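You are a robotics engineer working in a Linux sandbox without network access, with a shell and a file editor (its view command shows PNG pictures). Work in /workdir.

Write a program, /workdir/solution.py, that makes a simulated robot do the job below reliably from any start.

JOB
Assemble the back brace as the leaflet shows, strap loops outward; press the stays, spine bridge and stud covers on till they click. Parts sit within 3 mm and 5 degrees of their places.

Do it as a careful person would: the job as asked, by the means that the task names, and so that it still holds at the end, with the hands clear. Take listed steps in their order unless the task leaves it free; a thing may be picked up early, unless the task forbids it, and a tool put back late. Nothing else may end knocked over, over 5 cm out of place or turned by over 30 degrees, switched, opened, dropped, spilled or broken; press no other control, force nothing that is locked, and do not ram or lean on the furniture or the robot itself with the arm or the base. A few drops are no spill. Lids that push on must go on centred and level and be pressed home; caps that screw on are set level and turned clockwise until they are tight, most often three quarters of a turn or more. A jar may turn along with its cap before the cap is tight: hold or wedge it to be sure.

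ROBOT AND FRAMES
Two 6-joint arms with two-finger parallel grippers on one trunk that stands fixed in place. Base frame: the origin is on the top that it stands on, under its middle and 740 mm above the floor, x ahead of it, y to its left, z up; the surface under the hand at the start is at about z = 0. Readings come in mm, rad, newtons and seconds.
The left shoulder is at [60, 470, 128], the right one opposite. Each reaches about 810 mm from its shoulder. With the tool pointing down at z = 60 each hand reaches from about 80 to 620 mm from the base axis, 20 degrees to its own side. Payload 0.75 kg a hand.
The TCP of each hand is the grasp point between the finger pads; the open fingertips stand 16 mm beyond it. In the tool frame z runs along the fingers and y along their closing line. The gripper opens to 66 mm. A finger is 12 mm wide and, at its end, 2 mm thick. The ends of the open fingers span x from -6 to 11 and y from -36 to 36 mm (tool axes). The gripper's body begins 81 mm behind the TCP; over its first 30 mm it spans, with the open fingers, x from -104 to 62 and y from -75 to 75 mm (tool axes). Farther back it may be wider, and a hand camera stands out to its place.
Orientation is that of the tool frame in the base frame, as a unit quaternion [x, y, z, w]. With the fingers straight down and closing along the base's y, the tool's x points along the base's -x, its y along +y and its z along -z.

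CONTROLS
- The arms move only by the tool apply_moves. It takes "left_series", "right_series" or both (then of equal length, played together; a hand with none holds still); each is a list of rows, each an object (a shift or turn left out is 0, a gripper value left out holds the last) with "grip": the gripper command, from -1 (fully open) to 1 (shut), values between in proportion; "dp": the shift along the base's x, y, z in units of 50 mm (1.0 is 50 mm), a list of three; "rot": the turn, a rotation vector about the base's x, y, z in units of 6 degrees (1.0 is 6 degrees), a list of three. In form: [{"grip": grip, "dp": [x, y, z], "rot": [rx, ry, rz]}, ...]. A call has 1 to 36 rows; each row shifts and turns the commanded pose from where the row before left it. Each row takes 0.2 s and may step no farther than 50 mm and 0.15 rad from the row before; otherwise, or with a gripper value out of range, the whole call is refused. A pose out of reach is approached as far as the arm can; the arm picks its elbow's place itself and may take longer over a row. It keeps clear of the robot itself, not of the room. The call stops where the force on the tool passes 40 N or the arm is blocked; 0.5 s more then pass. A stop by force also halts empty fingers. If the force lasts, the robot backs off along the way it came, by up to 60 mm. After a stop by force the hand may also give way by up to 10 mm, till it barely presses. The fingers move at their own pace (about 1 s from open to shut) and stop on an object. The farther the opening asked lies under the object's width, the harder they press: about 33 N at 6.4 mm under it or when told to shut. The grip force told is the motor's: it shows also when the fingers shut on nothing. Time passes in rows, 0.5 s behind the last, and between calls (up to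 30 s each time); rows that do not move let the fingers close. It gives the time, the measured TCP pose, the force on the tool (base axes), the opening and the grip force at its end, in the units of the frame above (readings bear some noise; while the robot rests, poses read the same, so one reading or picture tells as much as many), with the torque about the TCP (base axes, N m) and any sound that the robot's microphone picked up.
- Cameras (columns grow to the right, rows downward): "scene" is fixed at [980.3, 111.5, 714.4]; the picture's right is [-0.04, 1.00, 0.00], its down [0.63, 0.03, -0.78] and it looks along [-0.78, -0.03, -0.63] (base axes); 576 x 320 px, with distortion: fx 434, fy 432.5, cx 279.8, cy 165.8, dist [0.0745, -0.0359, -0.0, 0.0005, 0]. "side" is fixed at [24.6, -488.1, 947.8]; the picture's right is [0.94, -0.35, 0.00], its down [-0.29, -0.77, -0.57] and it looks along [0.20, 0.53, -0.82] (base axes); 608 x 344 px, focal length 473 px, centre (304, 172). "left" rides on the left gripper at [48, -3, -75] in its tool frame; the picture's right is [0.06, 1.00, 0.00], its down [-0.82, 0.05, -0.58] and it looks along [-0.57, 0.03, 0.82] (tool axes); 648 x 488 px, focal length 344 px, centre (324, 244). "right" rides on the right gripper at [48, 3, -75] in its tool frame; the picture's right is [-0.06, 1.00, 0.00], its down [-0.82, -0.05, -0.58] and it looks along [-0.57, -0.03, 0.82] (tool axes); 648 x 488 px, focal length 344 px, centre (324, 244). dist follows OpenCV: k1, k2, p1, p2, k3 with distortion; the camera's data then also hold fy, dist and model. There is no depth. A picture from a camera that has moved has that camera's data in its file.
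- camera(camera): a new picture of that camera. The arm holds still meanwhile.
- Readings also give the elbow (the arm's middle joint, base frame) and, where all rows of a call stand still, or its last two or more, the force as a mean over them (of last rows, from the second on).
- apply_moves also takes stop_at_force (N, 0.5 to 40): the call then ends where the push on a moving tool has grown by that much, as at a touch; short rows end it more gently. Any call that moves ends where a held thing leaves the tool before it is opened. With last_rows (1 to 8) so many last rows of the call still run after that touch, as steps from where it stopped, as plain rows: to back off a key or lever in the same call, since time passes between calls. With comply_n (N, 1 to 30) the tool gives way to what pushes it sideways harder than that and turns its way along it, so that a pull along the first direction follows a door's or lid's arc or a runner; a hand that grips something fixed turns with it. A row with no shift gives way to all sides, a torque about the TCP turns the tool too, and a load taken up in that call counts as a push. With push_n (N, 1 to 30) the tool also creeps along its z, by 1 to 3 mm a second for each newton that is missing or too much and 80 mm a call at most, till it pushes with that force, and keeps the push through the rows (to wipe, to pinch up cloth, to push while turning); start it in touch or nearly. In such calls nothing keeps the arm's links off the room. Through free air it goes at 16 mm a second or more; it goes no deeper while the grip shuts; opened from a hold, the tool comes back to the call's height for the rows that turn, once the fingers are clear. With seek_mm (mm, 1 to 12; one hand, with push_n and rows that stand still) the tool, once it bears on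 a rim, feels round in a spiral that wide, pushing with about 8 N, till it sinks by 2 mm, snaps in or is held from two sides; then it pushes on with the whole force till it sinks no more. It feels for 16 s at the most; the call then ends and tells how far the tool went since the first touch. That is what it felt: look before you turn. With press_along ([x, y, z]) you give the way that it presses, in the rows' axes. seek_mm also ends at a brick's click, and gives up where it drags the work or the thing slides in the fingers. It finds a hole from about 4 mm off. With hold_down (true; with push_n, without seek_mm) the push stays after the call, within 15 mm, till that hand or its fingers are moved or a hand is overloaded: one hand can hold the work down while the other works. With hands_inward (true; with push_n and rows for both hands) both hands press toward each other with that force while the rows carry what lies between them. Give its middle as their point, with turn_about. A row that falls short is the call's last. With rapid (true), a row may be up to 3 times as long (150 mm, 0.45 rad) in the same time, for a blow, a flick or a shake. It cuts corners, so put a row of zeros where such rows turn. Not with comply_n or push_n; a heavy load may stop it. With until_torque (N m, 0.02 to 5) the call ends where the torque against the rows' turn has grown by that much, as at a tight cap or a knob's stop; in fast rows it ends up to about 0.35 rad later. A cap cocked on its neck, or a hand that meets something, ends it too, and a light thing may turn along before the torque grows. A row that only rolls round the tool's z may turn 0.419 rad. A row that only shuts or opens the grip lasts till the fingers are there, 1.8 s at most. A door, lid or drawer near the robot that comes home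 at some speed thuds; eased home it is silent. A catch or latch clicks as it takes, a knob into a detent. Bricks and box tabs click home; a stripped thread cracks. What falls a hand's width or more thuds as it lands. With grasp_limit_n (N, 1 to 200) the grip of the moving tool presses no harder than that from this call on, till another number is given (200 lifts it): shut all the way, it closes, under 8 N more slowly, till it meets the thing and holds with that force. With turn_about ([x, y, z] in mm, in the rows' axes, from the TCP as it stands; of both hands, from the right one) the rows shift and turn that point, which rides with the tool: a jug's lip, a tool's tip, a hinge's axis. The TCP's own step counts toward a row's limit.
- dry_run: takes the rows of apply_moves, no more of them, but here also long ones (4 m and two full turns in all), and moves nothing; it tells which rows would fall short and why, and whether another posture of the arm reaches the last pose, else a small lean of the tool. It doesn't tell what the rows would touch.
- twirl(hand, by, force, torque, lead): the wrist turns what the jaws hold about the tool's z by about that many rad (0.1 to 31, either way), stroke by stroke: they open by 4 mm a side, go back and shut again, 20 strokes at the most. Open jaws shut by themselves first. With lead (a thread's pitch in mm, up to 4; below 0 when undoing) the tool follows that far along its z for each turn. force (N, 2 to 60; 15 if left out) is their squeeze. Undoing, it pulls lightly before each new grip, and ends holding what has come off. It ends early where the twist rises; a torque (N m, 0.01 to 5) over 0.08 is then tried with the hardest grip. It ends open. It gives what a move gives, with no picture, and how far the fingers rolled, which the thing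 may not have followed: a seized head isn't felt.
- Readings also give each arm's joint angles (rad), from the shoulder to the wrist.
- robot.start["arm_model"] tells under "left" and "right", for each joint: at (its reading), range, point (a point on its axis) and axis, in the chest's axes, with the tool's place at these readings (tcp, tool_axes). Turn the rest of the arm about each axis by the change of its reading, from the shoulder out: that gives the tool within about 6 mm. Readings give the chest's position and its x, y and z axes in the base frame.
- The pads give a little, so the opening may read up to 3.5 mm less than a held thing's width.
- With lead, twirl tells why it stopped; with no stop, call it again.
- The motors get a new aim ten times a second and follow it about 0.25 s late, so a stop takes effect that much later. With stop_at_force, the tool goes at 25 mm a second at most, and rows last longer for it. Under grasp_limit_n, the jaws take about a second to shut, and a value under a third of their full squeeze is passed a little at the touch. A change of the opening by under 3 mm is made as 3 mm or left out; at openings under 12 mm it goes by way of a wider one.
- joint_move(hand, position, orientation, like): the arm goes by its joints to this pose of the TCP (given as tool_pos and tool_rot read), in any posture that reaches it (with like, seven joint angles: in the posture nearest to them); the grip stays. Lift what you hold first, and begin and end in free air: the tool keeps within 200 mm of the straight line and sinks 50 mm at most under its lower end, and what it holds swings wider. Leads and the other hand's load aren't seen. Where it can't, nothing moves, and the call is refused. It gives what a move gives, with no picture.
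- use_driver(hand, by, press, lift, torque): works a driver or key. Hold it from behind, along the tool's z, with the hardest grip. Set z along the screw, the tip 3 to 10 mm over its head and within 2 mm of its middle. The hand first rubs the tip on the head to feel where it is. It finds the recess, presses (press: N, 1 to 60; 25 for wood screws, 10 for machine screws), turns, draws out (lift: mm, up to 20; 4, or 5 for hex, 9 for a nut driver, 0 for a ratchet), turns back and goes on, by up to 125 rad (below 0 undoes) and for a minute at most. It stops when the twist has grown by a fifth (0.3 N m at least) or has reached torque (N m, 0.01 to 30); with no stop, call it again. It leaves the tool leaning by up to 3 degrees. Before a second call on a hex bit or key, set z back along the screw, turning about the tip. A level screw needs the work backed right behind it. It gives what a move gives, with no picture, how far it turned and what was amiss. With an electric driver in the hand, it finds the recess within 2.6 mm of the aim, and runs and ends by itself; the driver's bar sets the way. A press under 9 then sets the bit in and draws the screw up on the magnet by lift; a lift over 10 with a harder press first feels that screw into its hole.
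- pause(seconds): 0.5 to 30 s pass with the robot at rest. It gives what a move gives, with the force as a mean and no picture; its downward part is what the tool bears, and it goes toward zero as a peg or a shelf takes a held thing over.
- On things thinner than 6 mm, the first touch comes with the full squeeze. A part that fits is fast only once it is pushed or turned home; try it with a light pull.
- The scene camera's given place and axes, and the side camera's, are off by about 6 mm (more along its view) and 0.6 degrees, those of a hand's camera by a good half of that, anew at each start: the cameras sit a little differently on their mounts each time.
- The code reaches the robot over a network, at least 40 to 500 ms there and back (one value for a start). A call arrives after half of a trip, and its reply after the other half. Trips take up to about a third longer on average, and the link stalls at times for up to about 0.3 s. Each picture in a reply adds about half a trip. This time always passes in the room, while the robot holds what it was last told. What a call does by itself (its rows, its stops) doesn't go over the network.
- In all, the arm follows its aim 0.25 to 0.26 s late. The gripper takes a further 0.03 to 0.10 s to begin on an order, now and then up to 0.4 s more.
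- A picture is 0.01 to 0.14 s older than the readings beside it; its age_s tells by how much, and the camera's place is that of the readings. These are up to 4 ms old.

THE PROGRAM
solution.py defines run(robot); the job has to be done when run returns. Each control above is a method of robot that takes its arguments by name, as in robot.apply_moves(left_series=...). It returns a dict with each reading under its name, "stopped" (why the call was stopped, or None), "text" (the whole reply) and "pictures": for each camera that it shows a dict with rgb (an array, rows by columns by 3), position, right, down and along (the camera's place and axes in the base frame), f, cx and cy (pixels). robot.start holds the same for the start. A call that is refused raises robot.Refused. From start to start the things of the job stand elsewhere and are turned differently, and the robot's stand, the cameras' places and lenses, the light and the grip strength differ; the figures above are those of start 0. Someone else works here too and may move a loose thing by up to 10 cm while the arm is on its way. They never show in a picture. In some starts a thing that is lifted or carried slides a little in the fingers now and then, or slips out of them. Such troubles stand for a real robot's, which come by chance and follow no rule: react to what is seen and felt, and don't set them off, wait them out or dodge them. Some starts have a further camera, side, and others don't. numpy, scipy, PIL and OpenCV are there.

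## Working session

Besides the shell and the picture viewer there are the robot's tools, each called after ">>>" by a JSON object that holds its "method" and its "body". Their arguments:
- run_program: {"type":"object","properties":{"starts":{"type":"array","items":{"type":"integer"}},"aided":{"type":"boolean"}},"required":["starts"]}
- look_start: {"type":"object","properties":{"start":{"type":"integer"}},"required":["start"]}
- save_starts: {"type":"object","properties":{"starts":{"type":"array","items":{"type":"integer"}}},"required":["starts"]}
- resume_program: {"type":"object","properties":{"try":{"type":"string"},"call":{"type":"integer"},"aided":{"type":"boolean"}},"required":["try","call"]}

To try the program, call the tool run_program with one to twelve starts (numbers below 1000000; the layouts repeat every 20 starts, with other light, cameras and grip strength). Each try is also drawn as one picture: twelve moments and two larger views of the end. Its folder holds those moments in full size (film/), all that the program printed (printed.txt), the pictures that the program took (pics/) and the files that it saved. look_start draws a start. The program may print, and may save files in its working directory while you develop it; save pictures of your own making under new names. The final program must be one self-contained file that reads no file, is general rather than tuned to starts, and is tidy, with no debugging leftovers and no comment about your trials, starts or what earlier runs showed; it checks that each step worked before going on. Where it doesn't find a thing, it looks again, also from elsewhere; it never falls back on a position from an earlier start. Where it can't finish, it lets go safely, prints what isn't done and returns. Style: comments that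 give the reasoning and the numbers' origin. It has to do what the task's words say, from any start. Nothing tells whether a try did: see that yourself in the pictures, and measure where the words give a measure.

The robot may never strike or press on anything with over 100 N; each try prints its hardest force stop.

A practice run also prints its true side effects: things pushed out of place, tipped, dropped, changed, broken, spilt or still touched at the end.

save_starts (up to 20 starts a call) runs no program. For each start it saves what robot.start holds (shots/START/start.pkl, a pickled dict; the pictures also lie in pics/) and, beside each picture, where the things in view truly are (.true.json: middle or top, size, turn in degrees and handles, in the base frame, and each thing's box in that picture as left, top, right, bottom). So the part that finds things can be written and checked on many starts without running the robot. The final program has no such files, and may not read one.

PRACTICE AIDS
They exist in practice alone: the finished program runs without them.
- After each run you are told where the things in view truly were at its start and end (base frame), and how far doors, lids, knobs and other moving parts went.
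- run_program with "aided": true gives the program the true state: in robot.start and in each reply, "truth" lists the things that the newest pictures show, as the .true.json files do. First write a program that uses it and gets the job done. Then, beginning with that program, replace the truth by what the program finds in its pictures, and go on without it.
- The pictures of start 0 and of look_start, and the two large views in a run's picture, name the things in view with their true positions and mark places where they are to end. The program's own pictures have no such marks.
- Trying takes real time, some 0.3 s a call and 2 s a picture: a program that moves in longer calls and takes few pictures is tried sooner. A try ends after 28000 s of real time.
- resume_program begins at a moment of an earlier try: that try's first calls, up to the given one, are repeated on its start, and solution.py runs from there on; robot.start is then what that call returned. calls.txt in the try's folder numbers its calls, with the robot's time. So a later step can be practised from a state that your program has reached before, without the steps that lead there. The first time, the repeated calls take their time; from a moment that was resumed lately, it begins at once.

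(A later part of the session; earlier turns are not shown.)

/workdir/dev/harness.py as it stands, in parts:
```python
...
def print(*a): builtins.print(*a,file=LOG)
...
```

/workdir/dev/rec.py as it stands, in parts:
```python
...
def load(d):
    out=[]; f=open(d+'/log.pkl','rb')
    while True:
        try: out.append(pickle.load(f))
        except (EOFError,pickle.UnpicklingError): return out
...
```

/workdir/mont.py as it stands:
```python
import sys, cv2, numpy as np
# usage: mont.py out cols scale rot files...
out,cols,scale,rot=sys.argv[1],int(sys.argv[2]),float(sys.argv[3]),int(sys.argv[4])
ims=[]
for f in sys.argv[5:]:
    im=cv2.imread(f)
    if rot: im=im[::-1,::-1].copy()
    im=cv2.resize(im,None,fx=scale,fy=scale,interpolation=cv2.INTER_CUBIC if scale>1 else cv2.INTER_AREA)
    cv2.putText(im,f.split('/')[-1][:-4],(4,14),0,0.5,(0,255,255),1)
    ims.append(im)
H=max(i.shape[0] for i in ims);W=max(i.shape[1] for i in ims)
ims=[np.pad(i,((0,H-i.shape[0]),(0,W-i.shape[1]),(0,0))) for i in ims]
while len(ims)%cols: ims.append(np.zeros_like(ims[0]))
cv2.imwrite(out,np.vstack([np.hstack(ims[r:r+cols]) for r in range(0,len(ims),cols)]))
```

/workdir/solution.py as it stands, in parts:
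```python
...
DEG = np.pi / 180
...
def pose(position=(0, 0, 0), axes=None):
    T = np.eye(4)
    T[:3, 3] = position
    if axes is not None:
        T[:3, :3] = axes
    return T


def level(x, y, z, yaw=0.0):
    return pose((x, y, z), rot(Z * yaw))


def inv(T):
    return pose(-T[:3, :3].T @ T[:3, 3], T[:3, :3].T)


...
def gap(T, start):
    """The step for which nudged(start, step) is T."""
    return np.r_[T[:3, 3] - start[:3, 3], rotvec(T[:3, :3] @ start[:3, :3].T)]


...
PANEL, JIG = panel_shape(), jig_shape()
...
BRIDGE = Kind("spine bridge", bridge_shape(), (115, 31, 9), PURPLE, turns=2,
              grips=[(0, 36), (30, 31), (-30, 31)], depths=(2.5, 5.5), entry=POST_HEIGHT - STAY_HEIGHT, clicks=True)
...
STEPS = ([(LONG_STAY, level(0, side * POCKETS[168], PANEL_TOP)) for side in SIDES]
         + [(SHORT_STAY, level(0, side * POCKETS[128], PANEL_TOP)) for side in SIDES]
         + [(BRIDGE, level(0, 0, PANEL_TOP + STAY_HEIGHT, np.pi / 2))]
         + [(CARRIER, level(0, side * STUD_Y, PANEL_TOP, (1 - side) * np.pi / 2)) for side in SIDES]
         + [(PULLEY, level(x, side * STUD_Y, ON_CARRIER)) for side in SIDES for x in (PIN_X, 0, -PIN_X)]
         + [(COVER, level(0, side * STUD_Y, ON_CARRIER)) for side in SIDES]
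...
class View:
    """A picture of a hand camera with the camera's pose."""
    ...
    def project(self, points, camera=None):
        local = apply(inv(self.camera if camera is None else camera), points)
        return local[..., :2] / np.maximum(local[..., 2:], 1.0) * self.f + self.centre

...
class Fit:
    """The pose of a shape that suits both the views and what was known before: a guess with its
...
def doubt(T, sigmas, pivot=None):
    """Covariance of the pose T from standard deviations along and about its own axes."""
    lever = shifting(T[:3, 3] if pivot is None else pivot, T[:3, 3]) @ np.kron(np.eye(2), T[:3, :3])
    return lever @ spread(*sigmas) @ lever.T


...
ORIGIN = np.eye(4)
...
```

View /tmp/m.png

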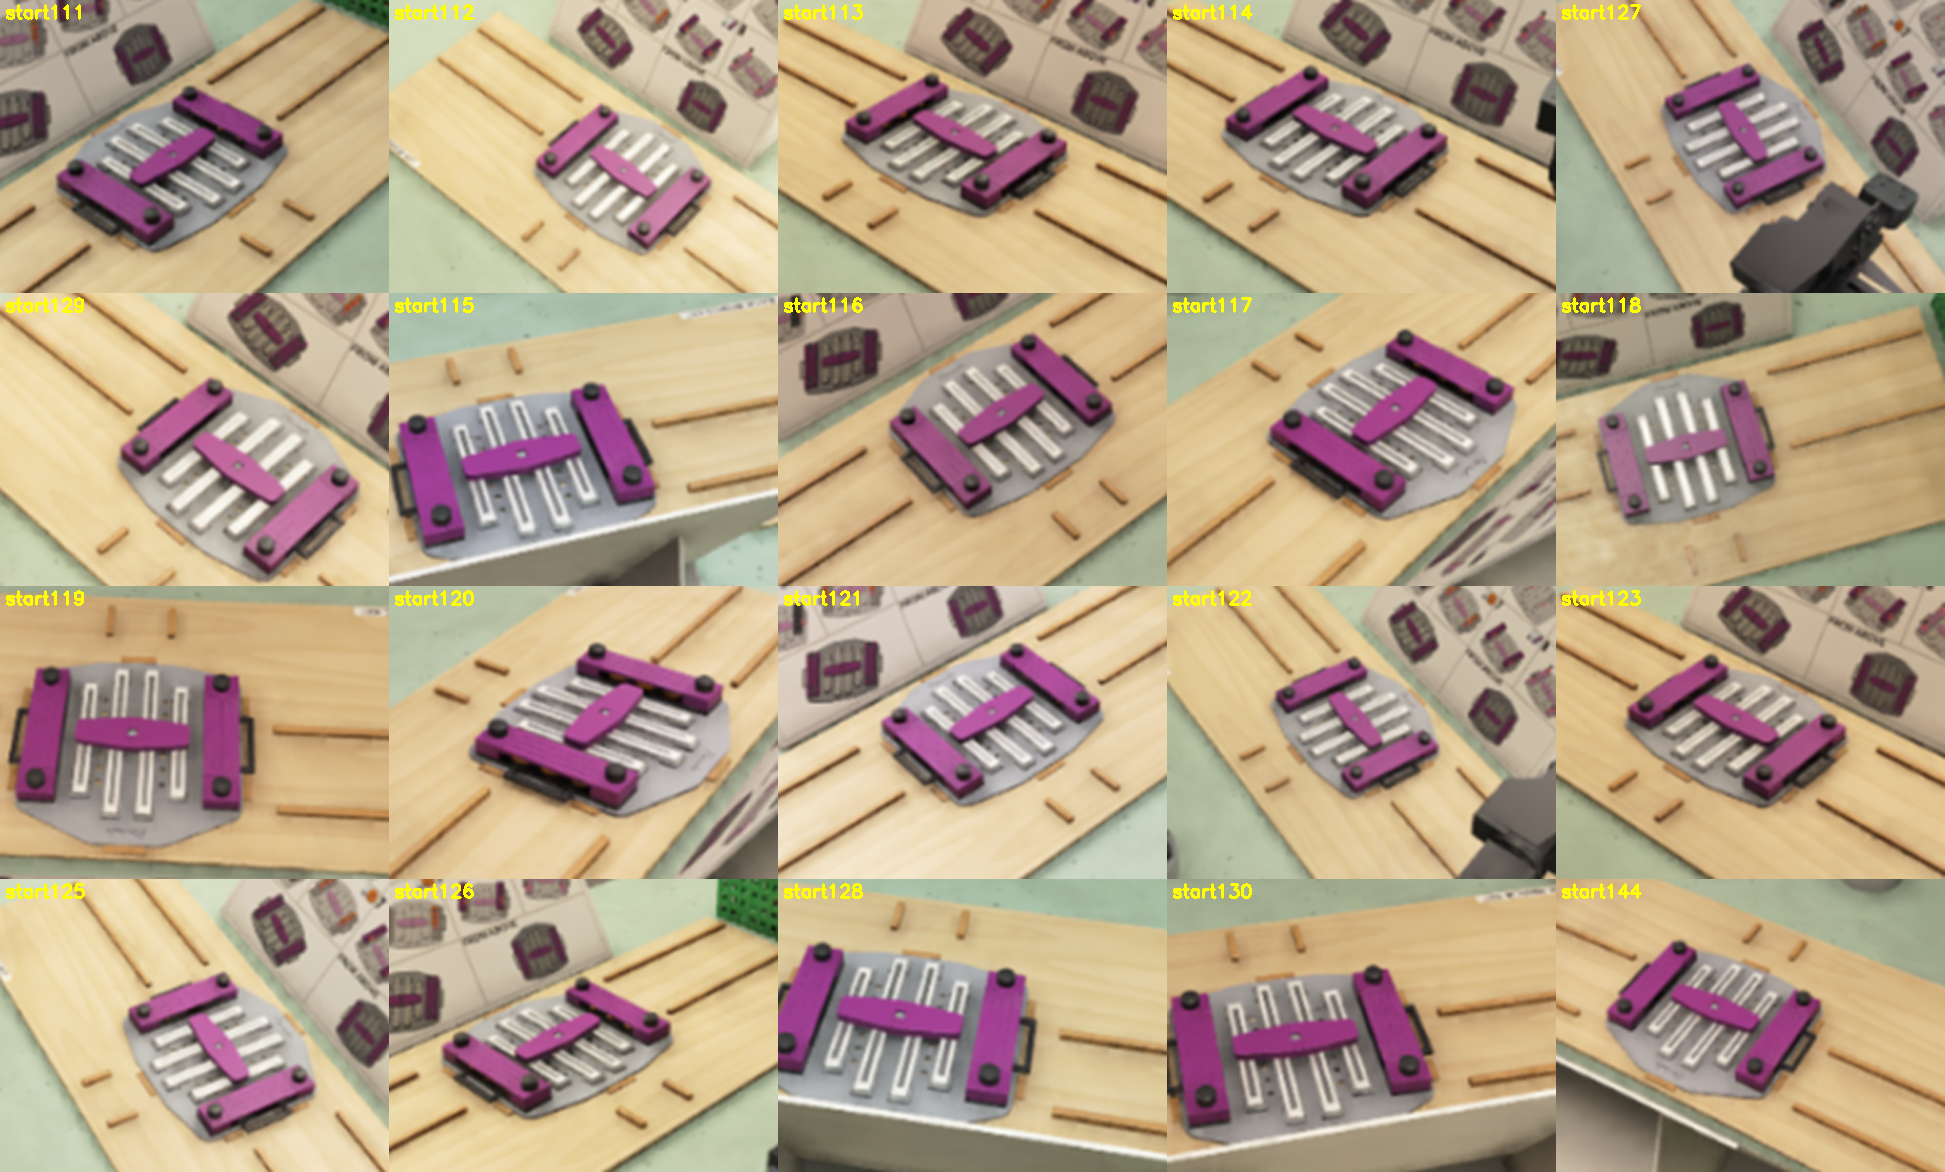

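```bash
cd /workdir && cat dev/harness.py; grep -n "class View" -A45 src/d_view.py; grep -n "class Fit" -A60 src/d_view.py | head -100; grep -n "def find_panel" -A30 src/*.py; grep -n "STEPS" -B1 -A10 src/c_parts.py | tail -30; grep -n "def misfit" -A12 src/c_parts.py
```

```text
from exp import *
cv2.setNumThreads(1)
import exp,os,time,sys
LOG=open('log.txt','w',buffering=1) if '/runs/' in os.getcwd() else sys.stdout
import builtins,core
def print(*a): builtins.print(*a,file=LOG)
def both(*a): print(*a); builtins.print(*a)
def brief(*a):
    a=(str(a[0]).replace('Trouble in step','Step'),)+a[1:]
    print(*a)
    if 'injected' not in str(a[0]): builtins.print(str(a[0])[:70])
core.print=brief
def star(k): return '^' if k is k.upright.flipped else '*'*k.stances.index(k)
Job.debug_plan=lambda self,n,p,t,final: print(n,p.kind.name+star(p.kind),p.pose[:3,3].round(),t and (t.arm.hand,t.grip.label,round(float(t.cost),1),final))
def dv(self,view):
    KEPT.append(keep(view)); KEPT[-1]['call']=self.robot.n; KEPT[-1]['bodies']=[(p.kind.name,p.pose) for p in self.parts()]; KEPT[-1]['rgb']=cv2.imencode('.png',view.rgb)[1]
    if not self.loose and not self.fitted: KEPT[-1]['view']=view
def dfit(self,what,T,fit,view,picture=True):
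    d=inv(T)@fit.pose
    print('  ',what,f'#{len(KEPT)-1}',fit.count,round(fit.support,2),round(fit.weakest,2),pose6(d).round(1),'z %.1f'%fit.pose[2,3])
    KEPT[-1].setdefault('fits',[]).append((what,fit.pose,T))
    if picture: cv2.imwrite(f'fit_{len(KEPT)-1:03d}_{what}.jpg',draw(view,[fit],1.5))
Job.debug_view=dv; Job.debug_fit=dfit
Job.debug_mark=lambda self,**k: KEPT[-1].update(k)
TR=[]; OFFSET=[0]; import resource
Arm.debug_trace=lambda self,m: TR.append(m.round(1).tolist())
Arm.debug_lag=lambda self,lag: lag>14 and np.linalg.norm(self.force)<10 and print('   lag',f'@{self.robot.n}',round(lag),self.force.round())
def dsay(self,a,t,miss=None):
    print('  ',t,f'@{self.robot.n}','z %.1f'%tip(a)[2],'F',a.force.round(0),'w',a.opening,'' if miss is None else miss.round(1),a.reply['stopped'] or '',a.reply.get('heard') or '',str(TR).replace(' ','') if TR else ''); TR.clear()
Job.debug_say=dsay
Job.debug_stock=lambda self: print('   stock',len(self.loose),'of',19-len(self.fitted),[(p.kind.name[:1]+p.kind.name[-3:]+star(p.kind),*p.pose[:3,3].round().astype(int).tolist(),round(tilt_of(p.pose)/DEG)) for p in self.loose if not self.fitted or self.undone() and p.kind.upright is STEPS[self.undone()[0]][0]])
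import core
NAMES={k:v for k,v in vars(core).items() if isinstance(v,(Kind,Shape))}
NAMES.pop('stay',None)
NAMES.update(CAP_ON_SIDE=CAP.stances[1],CAP_UPSIDE_DOWN=CAP.stances[2],PULLEY_ON_EDGE=PULLEY.stances[1])
for _n,_k in list(NAMES.items()):
    if isinstance(_k,Kind) and _k.upright.turns:
        if _k.flipped: NAMES[_n+'^']=_k.flipped
        for _i,_s in enumerate(s for s in _k.stances[1:] if s is not _k.flipped): NAMES[_n+'*'*(_i+1)]=_s
Rec.shapes={id(v):(v,k) for k,v in NAMES.items()}
def save(job):
    for j in KEPT:
        if 'view' in j: j['camera']=j.pop('view').camera
    pickle.dump(dict(views=KEPT,offset=OFFSET[0],stands=[a.stand() for a in job.arms]),open('views.pkl','wb'))
def ck(job,name):
    checkpoint(job.robot,name,job)
def load_ck(robot,run,name):
    import glob
    return restore(robot,glob.glob(f'/workdir/runs/{run}/ck_*_{name}.pkl')[0],NAMES)
DROP=dict(armed=False,done=set(),steps=(),rng=None)
_rows,_put=Arm.rows,Job.put
def rows(self,rows):
    side=np.linalg.norm(sum((np.array(r.get('dp',[0,0,0.]))[:2]*50 for r in rows),np.zeros(2)))
    if DROP['armed'] and side>50 and len(rows)>3:
        DROP['armed']=False; k=int(DROP['rng'].integers(len(rows)//4,len(rows)-1)); rows=[dict(r) for r in rows[:k+3]]
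        rows[k]['grip']=1-2*(self.opening+9)/66; _rows(self,rows); r=_rows(self,[{'grip':1}]); r['stopped']='injected'; return r
    return _rows(self,rows)
def put(self,part,transfer,held,final):
    n=self.undone()[0]
    if n in DROP['steps'] and n not in DROP['done']: DROP['done'].add(n); DROP['armed']=True
    try: return _put(self,part,transfer,held,final)
    finally: DROP['armed']=False
Arm.rows,Job.put=rows,put
def force_flip(job,n):
    """practice only: lays an upright part on its back"""
    kind=STEPS[n][0]; part=max((p for p in job.loose if p.kind is kind),key=lambda p:p.pose[1,3]); real=kind.flipped
    kind.add_upside_down(kind.shape,real.grips,kind.depths[0]+2*(kind is CARRIER)); part.kind=kind.flipped; part.kind.size=kind.size
    stances=part.kind.stances=[part.kind]
    try:
        for _ in range(4):
            t,final=plan(job.arms,part,STEPS[n][1],job.room(part),grips_for(part.kind)); job.debug_plan(n,part,t,final)
            job.carry(part,t,False)
            if final: break
    except Trouble as e: both('flip',e)
    kind.flipped=real; part.kind=kind; job.free_hand(); job.survey()
def drive(robot,resume=None,until=19,drops=(),seed=0,flips=()):
    DROP.update(steps=drops,rng=np.random.default_rng(int(abs(robot.start['left_tool_pos'][0])*10)+seed))
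    t=time.process_time(); job=load_ck(Rec(robot),resume[0],f's{resume[1]}') if resume else Job(Rec(robot))
    OFFSET[0]=job.robot.n; job.__dict__.setdefault('suspects',[]); job.loose=list(job.loose)
    for p in job.parts(): p.__dict__.setdefault('plain',False)
    for a in job.arms: a.__dict__.setdefault('astray',False)
    try:
        if resume and len(resume)>2:  # from any call of that step on
            job.robot.n=OFFSET[0]=resume[2]
            for a in job.arms: a.note(robot.start); a.take_aim()
            job.busy=min(job.arms,key=lambda a:abs(a.tool()[1,3])+3*a.tool()[2,3]); job.free_hand(); job.survey()
        if not resume: job.persist('the first look',lambda t: job.begin()); save(job)
        for n in range(resume[1] if resume else 0,until): 
            ck(job,f's{n}'); print('   state',*[((a.drift*1000).round().astype(int),(a.friction/FRICTION).round(1)) for a in job.arms])
            if n in flips: force_flip(job,n)
            job.persist(f'step {n+1}',functools.partial(job.step,n))
    except Trouble as e: both('GIVING UP',e)
    finally:
        job.finish()
        save(job); both('done',len(job.fitted),'cpu',round(time.process_time()-t),'MB',resource.getrusage(0).ru_maxrss//1024)
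def built_view(job,run,n,opening=66.):
    import glob
    f=glob.glob(f'/workdir/runs/{run}/pics/{n:03d}_*.png')[0]; a=job.arms['right' in f.split('/')[-1]]
    j=json.load(open(f[:-4]+'.json')); j['rgb']=cv2.imread(f)[:,:,::-1].copy()
    q=a.chain.posture(pose(j['position'],orthonormal([j[k] for k in('right','down','along')]))@inv(a.read_mount))
    v=View(j,a.camera(q)[0]); v.arm,v.joints,v.opening=a,q,opening; v.free=free_of_fingers(v,a.finger_mount,opening); return v
6:class View:
7-    """A picture of a hand camera with the camera's pose."""
8-
9-    def __init__(self, picture, camera):
10-        self.rgb = picture["rgb"]
11-        self.smooth = cv2.GaussianBlur(self.rgb.astype(np.float32), (0, 0), 0.7)
12-        self.size = np.array(self.rgb.shape[1::-1])
13-        self.f = picture["f"]
14-        self.centre = np.array([picture["cx"], picture["cy"]]) - 0.5  # pixel centres are whole numbers
15-        self.camera = camera
16-        self.free = np.ones(self.rgb.shape[:2], bool)  # where the hand itself hides nothing
17-
18-    def project(self, points, camera=None):
19-        local = apply(inv(self.camera if camera is None else camera), points)
20-        return local[..., :2] / np.maximum(local[..., 2:], 1.0) * self.f + self.centre
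21-
22-    def rays(self, pixels):
23-        flat = (np.asarray(pixels, float) - self.centre) / self.f
24-        return np.concatenate([flat, np.ones_like(flat[..., :1])], -1) @ self.camera[:3, :3].T
25-
26-    def on_plane(self, pixels, z):
27-        rays = self.rays(pixels)
28-        return self.camera[:3, 3] + rays * (z - self.camera[2, 3]) / np.minimum(rays[..., 2:], -1e-3)
29-
30-    def shows(self, pixels, margin=3):
31-        """Which of the pixels lie inside the picture and clear of the fingers."""
32-        inside = ((pixels > margin) & (pixels < self.size - 1 - margin)).all(-1)
33-        at = np.clip(np.rint(pixels), 0, self.size - 1).astype(int)
34-        return inside & self.free[at[..., 1], at[..., 0]]
35-
36-    def colours(self, pixels):
37-        pixels = np.asarray(pixels, np.float32)
38-        flat = pixels.reshape(-1, pixels.shape[-2], 2)
39-        values = cv2.remap(self.smooth, flat, None, cv2.INTER_LINEAR, borderMode=cv2.BORDER_REPLICATE)
40-        return values.reshape(pixels.shape[:-1] + (3,))
41-
42-
43-def hidden(points, eye, shape, T, margin=0.0):
44-    """Which points lie behind the shape at pose T, taken wider by the margin."""
45-    points, eye = apply(inv(T), points), apply(inv(T), eye)
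46-    result = np.zeros(len(points), bool)
47-    for planes in shape.solids:
48-        offset = planes[:, 3] - margin * np.hypot(planes[:, 0], planes[:, 1])
49-        first = planes[:, :3] @ eye + offset
50-        rate = (points - eye) @ planes[:, :3].T
51-        with np.errstate(divide="ignore", invalid="ignore"):
123:class Fit:
124-    """The pose of a shape that suits both the views and what was known before: a guess with its
125-    covariance.  others are the bodies, (shape, pose) each, that may hide it."""
126-
127-    NOISE = 0.7  # px; edges are found to 0.15 px, but neighbouring points share their errors
128-
129-    def __init__(self, views, shape, guess, covariance, others=()):
130-        self.pose, self.covariance = guess, covariance
131-        self.count, self.seen, self.support, self.weakest, self.balance = 0, 0, 0.0, 0.0, -np.inf
132-        prior = block_diag(np.linalg.inv(covariance), shape.swell ** -2)
133-        step = np.zeros(7)
134-        # Three rounds, each with the edges projected afresh and ever less width, in px, for a match.
135-        for number, widths in enumerate(((4, 3, 2), (2, 1.3, 1), (1, 0.7, 0.6, 0.6))):
136-            sets = [(view, Edges(view, shape, self.pose, others)) for view in views]
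137-            sets = [(view, edges) for view, edges in sets if len(edges)]
138-            if not sets:
139-                return
140-            rates = [edges.rates(self.pose[:3, 3]) for _, edges in sets]
141-            blur = np.sqrt(max(((J[:, :6] @ covariance) * J[:, :6]).sum(1).mean() for J in rates))
142-            for view, edges in sets:
143-                edges.search(view, int(np.clip(3.5 * blur + 4, 6, 60)) if number == 0 else 6)
144-            here, J = np.r_[gap(self.pose, guess), 0], np.vstack(rates)
145-            step[:6] = self.scan(sets, rates, covariance) if number == 0 and blur > 1 else 0
146-            for width in widths:
147-                matches = [edges.match(rate @ step, width * min(1, blur / 2 + 0.5) if width > 1 else width)
148-                           for (_, edges), rate in zip(sets, rates)]
149-                miss, weight = (np.concatenate(column) for column in zip(*matches))
150-                scaled = J.T * weight / max(self.NOISE, width / 2) ** 2
151-                step += np.linalg.solve(scaled @ J + prior, scaled @ miss - prior @ (here + step))
152-            self.pose = nudged(self.pose, step[:6])
153-        self.covariance = np.linalg.inv(scaled @ J + prior)[:6, :6]
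154-        self.information = np.linalg.inv(self.covariance) - prior[:6, :6]
155-        self.sets, self.miss, self.weight, self.swell = sets, miss, weight, step[6]  #DEBUG
156-        met = np.abs(miss) < 1.2
157-        self.count, self.seen, self.support = len(met), int(met.sum()), met.mean()
158-        # Points met closely less the others; unlike the support, this does not favour a plainer shape.
159-        self.balance = (2 / (1 + miss ** 4) - 1).sum()
160-        # A bar's long sides say nothing of a shift along it, so the support is also taken for the
161-        # one direction in which it is least.  The two misses that weigh most are put down to chance.
162-        rest = J[np.argsort((J @ np.linalg.inv(J.T @ J + prior) * J).sum(1) * ~met)[:-2]]
163-        self.weakest = np.linalg.eigvals(np.linalg.solve(rest.T @ rest + prior, J[met].T @ J[met] + prior)).real.min()
164-
165-    @property
166-    def good(self):
167-        """A thing that is there meets three quarters of its edge points or more; wood grain, print and
168-        shadows can meet 0.4 by chance."""
169-        return self.support > 0.5 and self.weakest > 0.25 and self.seen > 12
170-
171-    @property
172-    def quality(self):
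173-        return (self.support + self.weakest) / 2
174-
175-    @property
176-    def merit(self):
177-        """For comparing different shapes.  By balance alone a short stay could pass for a long one."""
178-        return max(self.balance, 1) * self.quality
179-
180-    def scan(self, sets, rates, covariance):
181-        """Tries steps all over the range of doubt, so that the fit starts at the right edges."""
182-        J = np.vstack(rates)[:, :6]
183-        root = np.linalg.cholesky(covariance)
src/h_find.py:63:def find_panel(view):
src/h_find.py-64-    """The panel's fit in a view of an arm that is not yet calibrated, and the camera's pose."""
src/h_find.py-65-    best = None
src/h_find.py-66-    for camera in panel_guesses(view):
src/h_find.py-67-        if np.linalg.norm(camera[2, :3] - view.camera[2, :3]) > 12 * DEG:
src/h_find.py-68-            continue
src/h_find.py-69-        fit, camera = view.arm.sight(view, guess=(camera, spread(1, 1, 4, 1.5, 1.5, 1)))
src/h_find.py-70-        if fit.seen > 120 and fit.support > 0.65 and (best is None or fit.support > best[0].support):
src/h_find.py-71-            best = fit, camera
src/h_find.py-72-    return best
src/h_find.py-73-
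src/h_find.py-74-
src/h_find.py-75-ALIKE = np.array([9, 9, 2, 0.04, 0.04, 9])  # poses that differ by less lead a fit to the same end
src/h_find.py-76-CELL = 2.0  # mm; the thinnest part is seven cells wide
src/h_find.py-77-
src/h_find.py-78-
src/h_find.py-79-def seen_from_above(views, z):
src/h_find.py-80-    """The views laid onto the plane at that height, each cell from the view that is most nearly
src/h_find.py-81-    above it: the cells' places, their colours' logarithms, and that view's number (or -1)."""
src/h_find.py-82-    points = np.stack(np.meshgrid(*(np.arange(0, n, CELL) for n in MAP_CELLS), z, indexing="ij"), -1)[:, :, 0]
src/h_find.py-83-    points[..., :2] += MAP_CORNER
src/h_find.py-84-    steepest, source = np.full(points.shape[:2], 0.45), np.full(points.shape[:2], -1)
src/h_find.py-85-    colours = np.full(points.shape, 150, np.float32)
src/h_find.py-86-    for number, view in enumerate(views):
src/h_find.py-87-        pixels, sight = view.project(points), unit(points - view.camera[:3, 3])
src/h_find.py-88-        better = view.shows(pixels) & (sight @ view.camera[:3, 2] > 0.3) & (-sight[..., 2] > steepest)
src/h_find.py-89-        colours[better], steepest[better], source[better] = view.colours(pixels)[better], -sight[better, 2], number
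src/h_find.py-90-    return points, np.log(colours + 8), source
src/h_find.py-91-
src/h_find.py-92-
src/h_find.py-93-def tinted(logs, tint):
225-ON_CARRIER = PANEL_TOP + CARRIER_HEIGHT
226:STEPS = ([(LONG_STAY, level(0, side * POCKETS[168], PANEL_TOP)) for side in SIDES]
227-         + [(SHORT_STAY, level(0, side * POCKETS[128], PANEL_TOP)) for side in SIDES]
228-         + [(BRIDGE, level(0, 0, PANEL_TOP + STAY_HEIGHT, np.pi / 2))]
229-         + [(CARRIER, level(0, side * STUD_Y, PANEL_TOP, (1 - side) * np.pi / 2)) for side in SIDES]
230-         + [(PULLEY, level(x, side * STUD_Y, ON_CARRIER)) for side in SIDES for x in (PIN_X, 0, -PIN_X)]
231-         + [(COVER, level(0, side * STUD_Y, ON_CARRIER)) for side in SIDES]
232-         + [(CAP, level(x, side * STUD_Y, ON_CARRIER + COVER_HEIGHT)) for side in SIDES for x in (STUD_X, -STUD_X)])
233-
234-
235-class Part:
236-    """One of the things on the table, where it is thought to be."""
182:    def misfit(self, T, place):
183-        """How far the worst corner of the underside lies beside and above where it belongs."""
184-        off = inv(place) @ T
185-        askew = wrap(yaw_of(off), 2 * np.pi / self.turns) if self.turns else 0
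186-        off = off @ level(0, 0, 0, askew - yaw_of(off))
187-        corners = np.c_[rectangle(-0.5, 0.5, -0.5, 0.5) * self.size[:2], np.zeros(4)]
188-        shifts = apply(off, corners) - corners
189-        return np.hypot(*shifts[:, :2].T).max(), shifts[:, 2].max()
190-
191-
192-def grips_along(offsets, width):
193-    return [(x, width) for offset in offsets for x in sorted({offset, -offset}, reverse=True)]
194-
```

```bash
cd /workdir && for s in 051_start123 050_start120 050_start117; do echo $s; ls runs/$s/pics/*.png | xargs -n1 basename | sed 's/.png//;s/_left/L/;s/_right/R/' | sort -n | tr '\n' ' '; echo; done
```

```text
051_start123
000L 000R 000_scene 000_side 007L 010L 013L 016L 019L 021L 024L 027L 030L 032L 034L 037L 041R 043R 046R 048R 051R 053R 056R 059R 062R 064R 066R 069R 076L 091L 110L 134L 148L 167L 192L 206L 224L 250L 264L 282L 304L 317L 336L 361L 373L 397L 401L 420L 422L 424L 426L 428L 432R 434R 436R 438R 440R 445L 465L 467L 469L 471L 473L 476R 479R 481R 483R 485R 490L 503L 527L 531L 543L 561L 565L 577L 594L 598L 610L 628L 634R 654R 671R 675R 688R 707R 711R 723R 743R 746R 748R 750R 752R 754R 757L 759L 761L 763L 765L 771R 784R 799L 812L 831L 838R 862R 867R 880R 905R 911L 923L 939L 964L 976L 994L 1019L 1031L 1049L 1074L 1098L 1124L 1136L 1153L 
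050_start120
000L 000R 000_scene 000_side 008L 011L 014L 017L 020L 022L 025L 029L 031L 034L 036L 039L 043R 046R 049R 052R 054R 057R 059R 063R 066R 068R 070R 073R 080L 095L 114L 138L 152L 170L 194L 208L 221L 234L 247L 261L 273L 291L 318L 331L 347L 375L 387L 406L 429L 442L 466L 472R 484R 507R 513L 526L 543L 548L 559L 577L 581L 592L 610L 616R 628R 646R 650R 662R 680R 684R 696R 709R 725R 728R 730R 732R 734R 736R 739L 741L 743L 745L 748L 753R 766R 782L 794L 814L 821R 827R 829R 831R 833R 835R 838L 840L 842L 844L 846L 851R 864R 885R 891L 904L 921L 943L 956L 974L 993L 1005L 1025L 1052L 1065L 1081L 
050_start117
000L 000R 000_scene 000_side 007L 010L 013L 016L 018L 021L 023L 027L 030L 032L 034L 037L 041R 044R 047R 050R 053R 055R 058R 062R 064R 066R 069R 071R 078L 093L 112L 145L 159L 176L 202L 216L 234L 261L 274L 292R 305R 323R 347R 360R 377R 405L 417L 440L 446R 459R 480R 486L 498L 518L 522L 535L 552L 558R 571R 588R 592R 605R 621R 625R 638R 655R 659R 672R 689R 692R 694R 696R 698R 700R 703L 705L 707L 709L 711L 717R 735R 760R 764R 777R 799R 805L 817L 834L 858L 870L 886L 910L 917L 919L 921L 923L 925L 928R 930R 932R 934R 936R 941R 954R 970R 993R 1005R 1022R 
```

```bash
cd /workdir && cat > /tmp/bridge.py <<'E'
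import sys,glob,os,json,cv2,numpy as np
sys.path.insert(0,'/workdir')
from solution import *
# bridge against the panel, both fitted in the same picture (first view of the look-over before the covers)
for d in sorted(glob.glob('/workdir/runs/049_start*')+glob.glob('/workdir/runs/05[01]_start*')):
    fs=sorted(glob.glob(d+'/pics/*_left.png')+glob.glob(d+'/pics/*_right.png'),key=lambda f:int(os.path.basename(f).split('_')[0]))
    n=[int(os.path.basename(f).split('_')[0]) for f in fs]
    firsts=[i for i in range(1,len(n)-4) if n[i]>600 and n[i+4]-n[i]<=11 and len({f.split('_')[-1] for f in fs[i:i+5]})==1]
    out=[]
    for i in firsts[:4]:
        j=json.load(open(fs[i][:-4]+'.json')); j['rgb']=cv2.imread(fs[i])[:,:,::-1].copy()
        A=np.array([j[k] for k in('right','down','along')]).T; u,_,vt=np.linalg.svd(A)
        v=View(j,pose(j['position'],u@vt)); v.free=cv2.erode((cv2.GaussianBlur(v.rgb,(0,0),3).max(2)>55).astype(np.uint8),np.ones((3,3)))>0
        best=None
        others=[(k.shape,T) for k,T in STEPS[:13]]
        for py in(-45,5,55,105):
          for dx,dy in((0,0),(20,0),(-20,0),(0,25),(0,-25)):
            P=level(380+dx,py+dy,0,0)
            try:
                vv=copy.copy(v); vv.camera=inv(P)@v.camera
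                f=Fit([vv],PANEL,ORIGIN,doubt(ORIGIN,(9,9,6,2.5,2.5,2.5)),others)
                if best is None or f.balance>best[0].balance: best=f,vv
            except Exception as e: pass
        f,vv=best
        for s in((3,3,3,1,1,1),(1,1,1,.5,.5,.5)):
            vv.camera=inv(f.pose)@vv.camera; f=Fit([vv],PANEL,ORIGIN,doubt(ORIGIN,s),others)
        if f.support<.7 or f.seen<80: continue
        vv.camera=inv(f.pose)@vv.camera; T=STEPS[4][1]
        b=Fit([vv],BRIDGE.shape,T,doubt(T,(3,3,1,2,2,4)),others[:4]+others[5:])
        g=gap(b.pose,T)
        if b.good: out.append(f'{n[i]} panel {f.support:.2f} bridge {b.support:.2f}/{b.seen} mm {g[:3].round(1)} deg {(g[3:]/DEG).round(1)}'); break
    print(d.split('_')[-1],*out,flush=True)
E
timeout 560 python /tmp/bridge.py
```

```text
start111 675 panel 0.94 bridge 0.95/94 mm [-0.2 -0.3  0.4] deg [-0.2  0.2 -3.2]
start112 654 panel 0.90 bridge 0.86/109 mm [-0.1  0.   0.2] deg [-0.1  0.3 -1.2]
start113 720 panel 0.98 bridge 0.95/104 mm [0.1 0.2 0.1] deg [-0.2  0.4 -1.5]
start114 655 panel 0.92 bridge 0.92/68 mm [ 0.4  0.3 -0.5] deg [-0.7  0.6 -1.7]
start127 673 panel 0.93 bridge 0.92/83 mm [-0.   0.   0.3] deg [ 0.1  0.6 -1.9]
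start129 777 panel 0.94 bridge 0.84/98 mm [-0.1  0.   0.3] deg [0.1 0.4 0.7]
start115 864 panel 0.95 bridge 0.96/105 mm [-0.2 -0.2  0.5] deg [-0.1  0.1  1.8]
start116 800 panel 0.96 bridge 0.91/96 mm [ 0.2  0.3 -0.3] deg [0.2 0.5 0.8]
start117 689 panel 0.90 bridge 0.95/100 mm [0.  0.  0.2] deg [0.1 0.4 0.7]
start118 810 panel 0.94 bridge 0.89/82 mm [ 0.3  0.7 -0.3] deg [ 0.8 -0.2 -1.5]
start119 668 panel 0.96 bridge 0.94/73 mm [ 0.3  0.5 -0.4] deg [-0.3  0.5 -1.5]
start120 725 panel 0.92 bridge 0.88/82 mm [ 0.4  0.4 -0.1] deg [ 0.1  0.6 -0.7]
start121 822 panel 0.85 bridge 0.79/125 mm [-0.3 -0.3  0.6] deg [0.  0.2 0.9]
start122 666 panel 1.00 bridge 0.94/76 mm [0.1 0.1 0.1] deg [-0.3  0.2 -1.4]
start123 746 panel 0.89 bridge 0.82/68 mm [ 0.1  0.7 -0.2] deg [0.4 0.5 0.2]
start125 663 panel 0.93 bridge 0.86/122 mm [-0.2 -0.   0.4] deg [ 0.3 -0.3  0.3]
start126 711 panel 0.83 bridge 0.79/83 mm [0.1 0.1 0.1] deg [0.3 0.5 1.5]
start128 668 panel 0.98 bridge 0.93/85 mm [-0.  -0.1  0.3] deg [-0.3  0.  -1.6]
start130 686 panel 0.97 bridge 0.90/84 mm [0.  0.  0.2] deg [-0.   0.7 -0.3]
start144 735 panel 0.84 bridge 0.77/115 mm [ 0.1  0.7 -0.2] deg [0.5 0.5 1.3]
```

```bash
cd /workdir && R=runs; python mont.py /tmp/m.png 3 0.9 1 $R/051_start144/pics/738_right.png $R/051_start123/pics/401_left.png $R/051_start123/pics/445_left.png $R/051_start123/pics/490_left.png $R/050_start120/pics/821_right.png $R/050_start117/pics/910_left.png $R/050_start118/pics/793_right.png $R/050_start118/pics/810_right.png $R/050_start118/pics/834_right.png
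```

```text
(no output)
```

View /tmp/m.png

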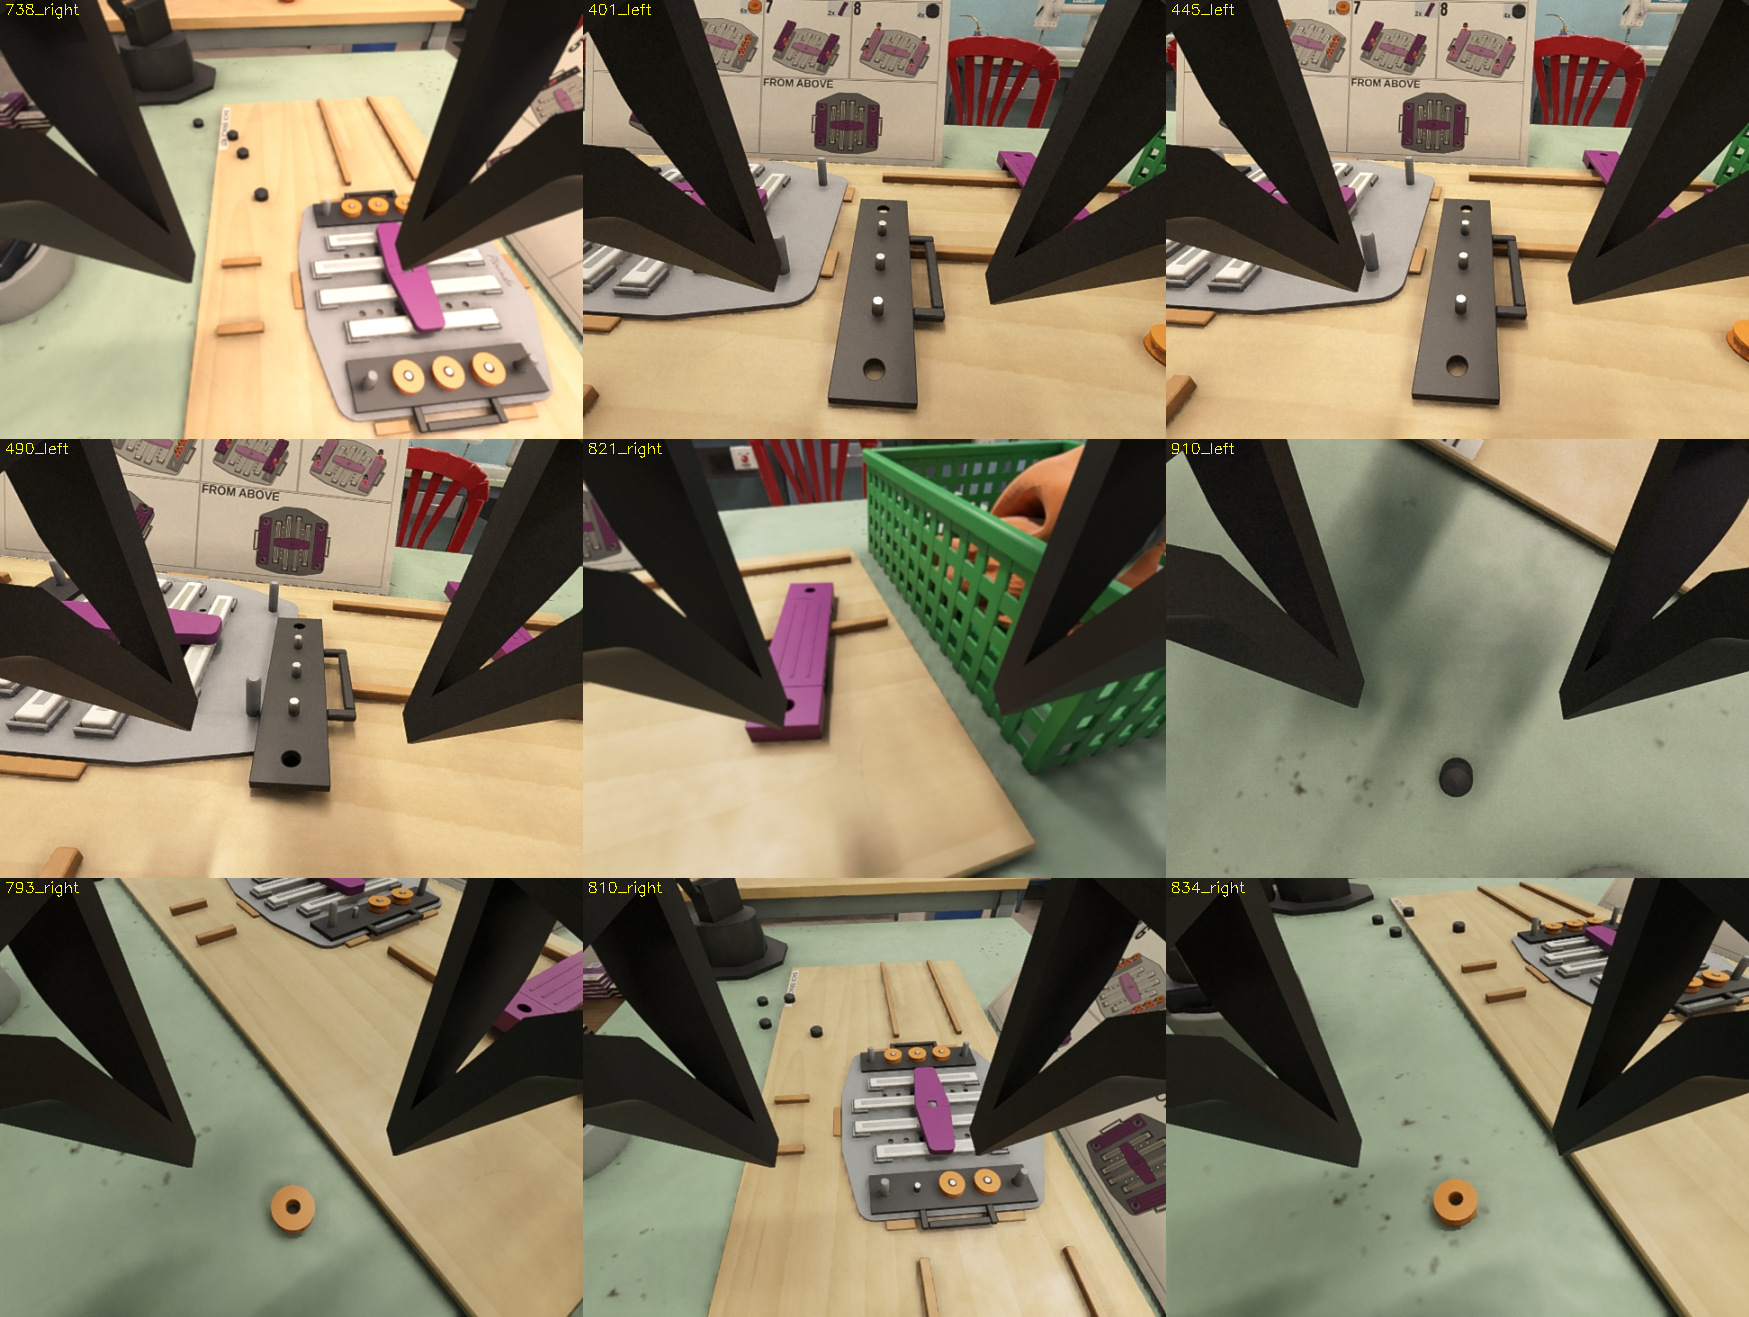

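```bash
cd /workdir && grep -n -i "bridge" src/*.py | head -30; sed -n '/^BRIDGE/,+8p' src/c_parts.py; ls runs/049_start111/pics/*.png | xargs -n1 basename | sed 's/.png//;s/_left/L/;s/_right/R/' | sort -n | tr '\n' ' '
```

```text
src/0_head.py:1:"""Assembles the back brace as its leaflet shows: four stays, the spine bridge, two pulley carriers
src/c_parts.py:72:def bridge_shape():
src/c_parts.py:201:BRIDGE = Kind("spine bridge", bridge_shape(), (115, 31, 9), PURPLE, turns=2,
src/c_parts.py:228:         + [(BRIDGE, level(0, 0, PANEL_TOP + STAY_HEIGHT, np.pi / 2))]
BRIDGE = Kind("spine bridge", bridge_shape(), (115, 31, 9), PURPLE, turns=2,
              grips=[(0, 36), (30, 31), (-30, 31)], depths=(2.5, 5.5), entry=POST_HEIGHT - STAY_HEIGHT, clicks=True)
CARRIER = Kind("pulley carrier", carrier_shape(), (146, 36, CARRIER_HEIGHT), DARK, turns=1,
               grips=grips_along((42, 50, 63), 36), depths=(-1.0, 1.5), entry=STUD_HEIGHT)
PULLEY = Kind("pulley", pulley_shape(), (22, 22, 8), ORANGE, turns=0,
              grips=[(0, 22)], depths=(2.0, 4.0), entry=PIN_TOP - CARRIER_HEIGHT)
COVER = Kind("pulley cover", cover_shape(), (146, 36, COVER_HEIGHT), PURPLE, turns=2,
             grips=grips_along((0, 25, 53, 65), 36), depths=(5.0, 8.5), entry=STUD_HEIGHT - CARRIER_HEIGHT)
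CAP = Kind("stud cover", cap_shape(), (18, 18, 11.5), DARK, turns=0,
```

```bash
cd /workdir && sed -n 72,84p src/c_parts.py; grep -n -i "post" src/c_parts.py | head; cat > /tmp/bridge2.py <<'E'
import sys,glob,os,json,cv2,numpy as np
sys.path.insert(0,'/workdir')
from solution import *
cv2.setNumThreads(1)
d,py,lo=sys.argv[1],float(sys.argv[2]),int(sys.argv[3])
fs=sorted(glob.glob(d+'/pics/*_left.png')+glob.glob(d+'/pics/*_right.png'),key=lambda f:int(os.path.basename(f).split('_')[0]))
for fn in fs:
    n=int(os.path.basename(fn).split('_')[0])
    if n<lo: continue
    j=json.load(open(fn[:-4]+'.json')); j['rgb']=cv2.imread(fn)[:,:,::-1].copy()
    A=np.array([j[k] for k in('right','down','along')]).T; u,_,vt=np.linalg.svd(A)
    v=View(j,pose(j['position'],u@vt)); v.free=cv2.erode((cv2.GaussianBlur(v.rgb,(0,0),3).max(2)>55).astype(np.uint8),np.ones((3,3)))>0
    px=v.project(np.array([[380,py,20.]]))[0]
    if not(0<px[0]<648 and 0<px[1]<488): continue
    best=None; others=[(k.shape,T) for k,T in STEPS[:5]]
    for dx,dy in((0,0),(15,0),(-15,0),(0,15),(0,-15),(15,15),(-15,-15),(15,-15),(-15,15)):
        try:
            vv=copy.copy(v); vv.camera=inv(level(380+dx,py+dy,0,0))@v.camera
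            f=Fit([vv],PANEL,ORIGIN,doubt(ORIGIN,(6,6,5,2.5,2.5,2.5)),others)
            if best is None or f.balance>best[0].balance: best=f,vv
        except Exception as e: pass
    f,vv=best
    for s in((3,3,3,1,1,1),(1,1,1,.5,.5,.5)):
        vv.camera=inv(f.pose)@vv.camera; f=Fit([vv],PANEL,ORIGIN,doubt(ORIGIN,s),others)
    if f.support<.65 or f.seen<60: continue
    vv.camera=inv(f.pose)@vv.camera; T=STEPS[4][1]
    b=Fit([vv],BRIDGE.shape,T,doubt(T,(3,3,1,2,2,4)),others[:4])
    g=gap(b.pose,T)
    if b.good: print(f'{n} panel {f.support:.2f}/{f.seen} bridge {b.support:.2f}/{b.seen} mm {g[:3].round(1)} deg {(g[3:]/DEG).round(1)}',flush=True)
E
python - <<'E'
import json,glob
E
grep -h "" runs/049_start111/printed.txt; ls shots/11 | head; python - <<'E'
import json,glob
for f in glob.glob('/workdir/shots/11/**/*scene*.true.json',recursive=True):
    t=json.load(open(f)); print(str(t)[:900])
E
```

```text
def bridge_shape():
    shape = Shape()
    shape.prism(mirrored([(-57.9, -11.9), (-4.2, -17.9), (4.2, -17.9), (57.9, -11.9)], [6, 0, 0, 6]),
                BEVEL, 9 - BEVEL, PURPLE)
    shape.rim(rectangle(-4.4, 4.4, -4.4, 4.4), 9 - BEVEL, BRIGHT, hole=True)
    return shape.finish(swell=0.1)


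def carrier_shape():
    """The strap loop is on the +y side."""
    shape, top = Shape(), CARRIER_HEIGHT - 0.3
    shape.prism(rectangle(-72.9, 72.9, -17.85, 17.85), BEVEL, top, DARK, crease=BRIGHT)
    shape.prism(rectangle(-26, 26, 28.05, 33.9), 1.05, 4.3, DARK)
4:# origin on the table under the panel's post, with x along the spine toward the panel's longer end.
11:POST_HEIGHT, POCKET_HEIGHT = 17.0, 5.5
37:    shape.prism(rectangle(-4, 4, -4, 4), PANEL_TOP, PANEL_TOP + POST_HEIGHT, None)
129:    far above its place it first meets pocket, post, stud or pin."""
202:              grips=[(0, 36), (30, 31), (-30, 31)], depths=(2.5, 5.5), entry=POST_HEIGHT - STAY_HEIGHT, clicks=True)
Trouble in step 14: the pulley cover is no longer where it was.
The brace is assembled.
pics
start.pkl
{'time_s': 0.0, 'things': [{'name': 'pulley carrier', 'centre': [405.0, -178.0, 24.0], 'size': [52.0, 146.0, 14.0], 'yaw': -90.0, 'tilt': 0, 'foot_top_z': [17.0, 31.0], 'box': [250, 146, 295, 169]}, {'name': 'lace pulley', 'centre': [259.0, -229.0, 13.0], 'size': [20.0, 20.0, 8.0], 'yaw': 110.0, 'tilt': 0, 'foot_top_z': [9.0, 17.0], 'box': [319, 167, 328, 174]}, {'name': 'lace pulley', 'centre': [157.0, -197.0, 4.0], 'size': [20.0, 20.0, 8.0], 'yaw': -102.0, 'tilt': 0, 'foot_top_z': [0.0, 8.0], 'box': [342, 189, 351, 196]}, {'name': 'lace pulley', 'centre': [180.0, -101.0, 10.0], 'size': [20.0, 20.0, 8.0], 'yaw': -48.0, 'tilt': 44, 'foot_top_z': [-3.0, 23.0], 'box': [310, 198, 319, 207]}, {'name': 'pulley cover', 'centre': [442.0, -262.0, 16.0], 'size': [36.0, 146.0, 14.0], 'yaw': -90.0, 'tilt': 0, 'foot_top_z': [9.0, 23.0], 'box': [264, 132, 306, 156]}, {'name': 'pulley carrier', 'centr
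```

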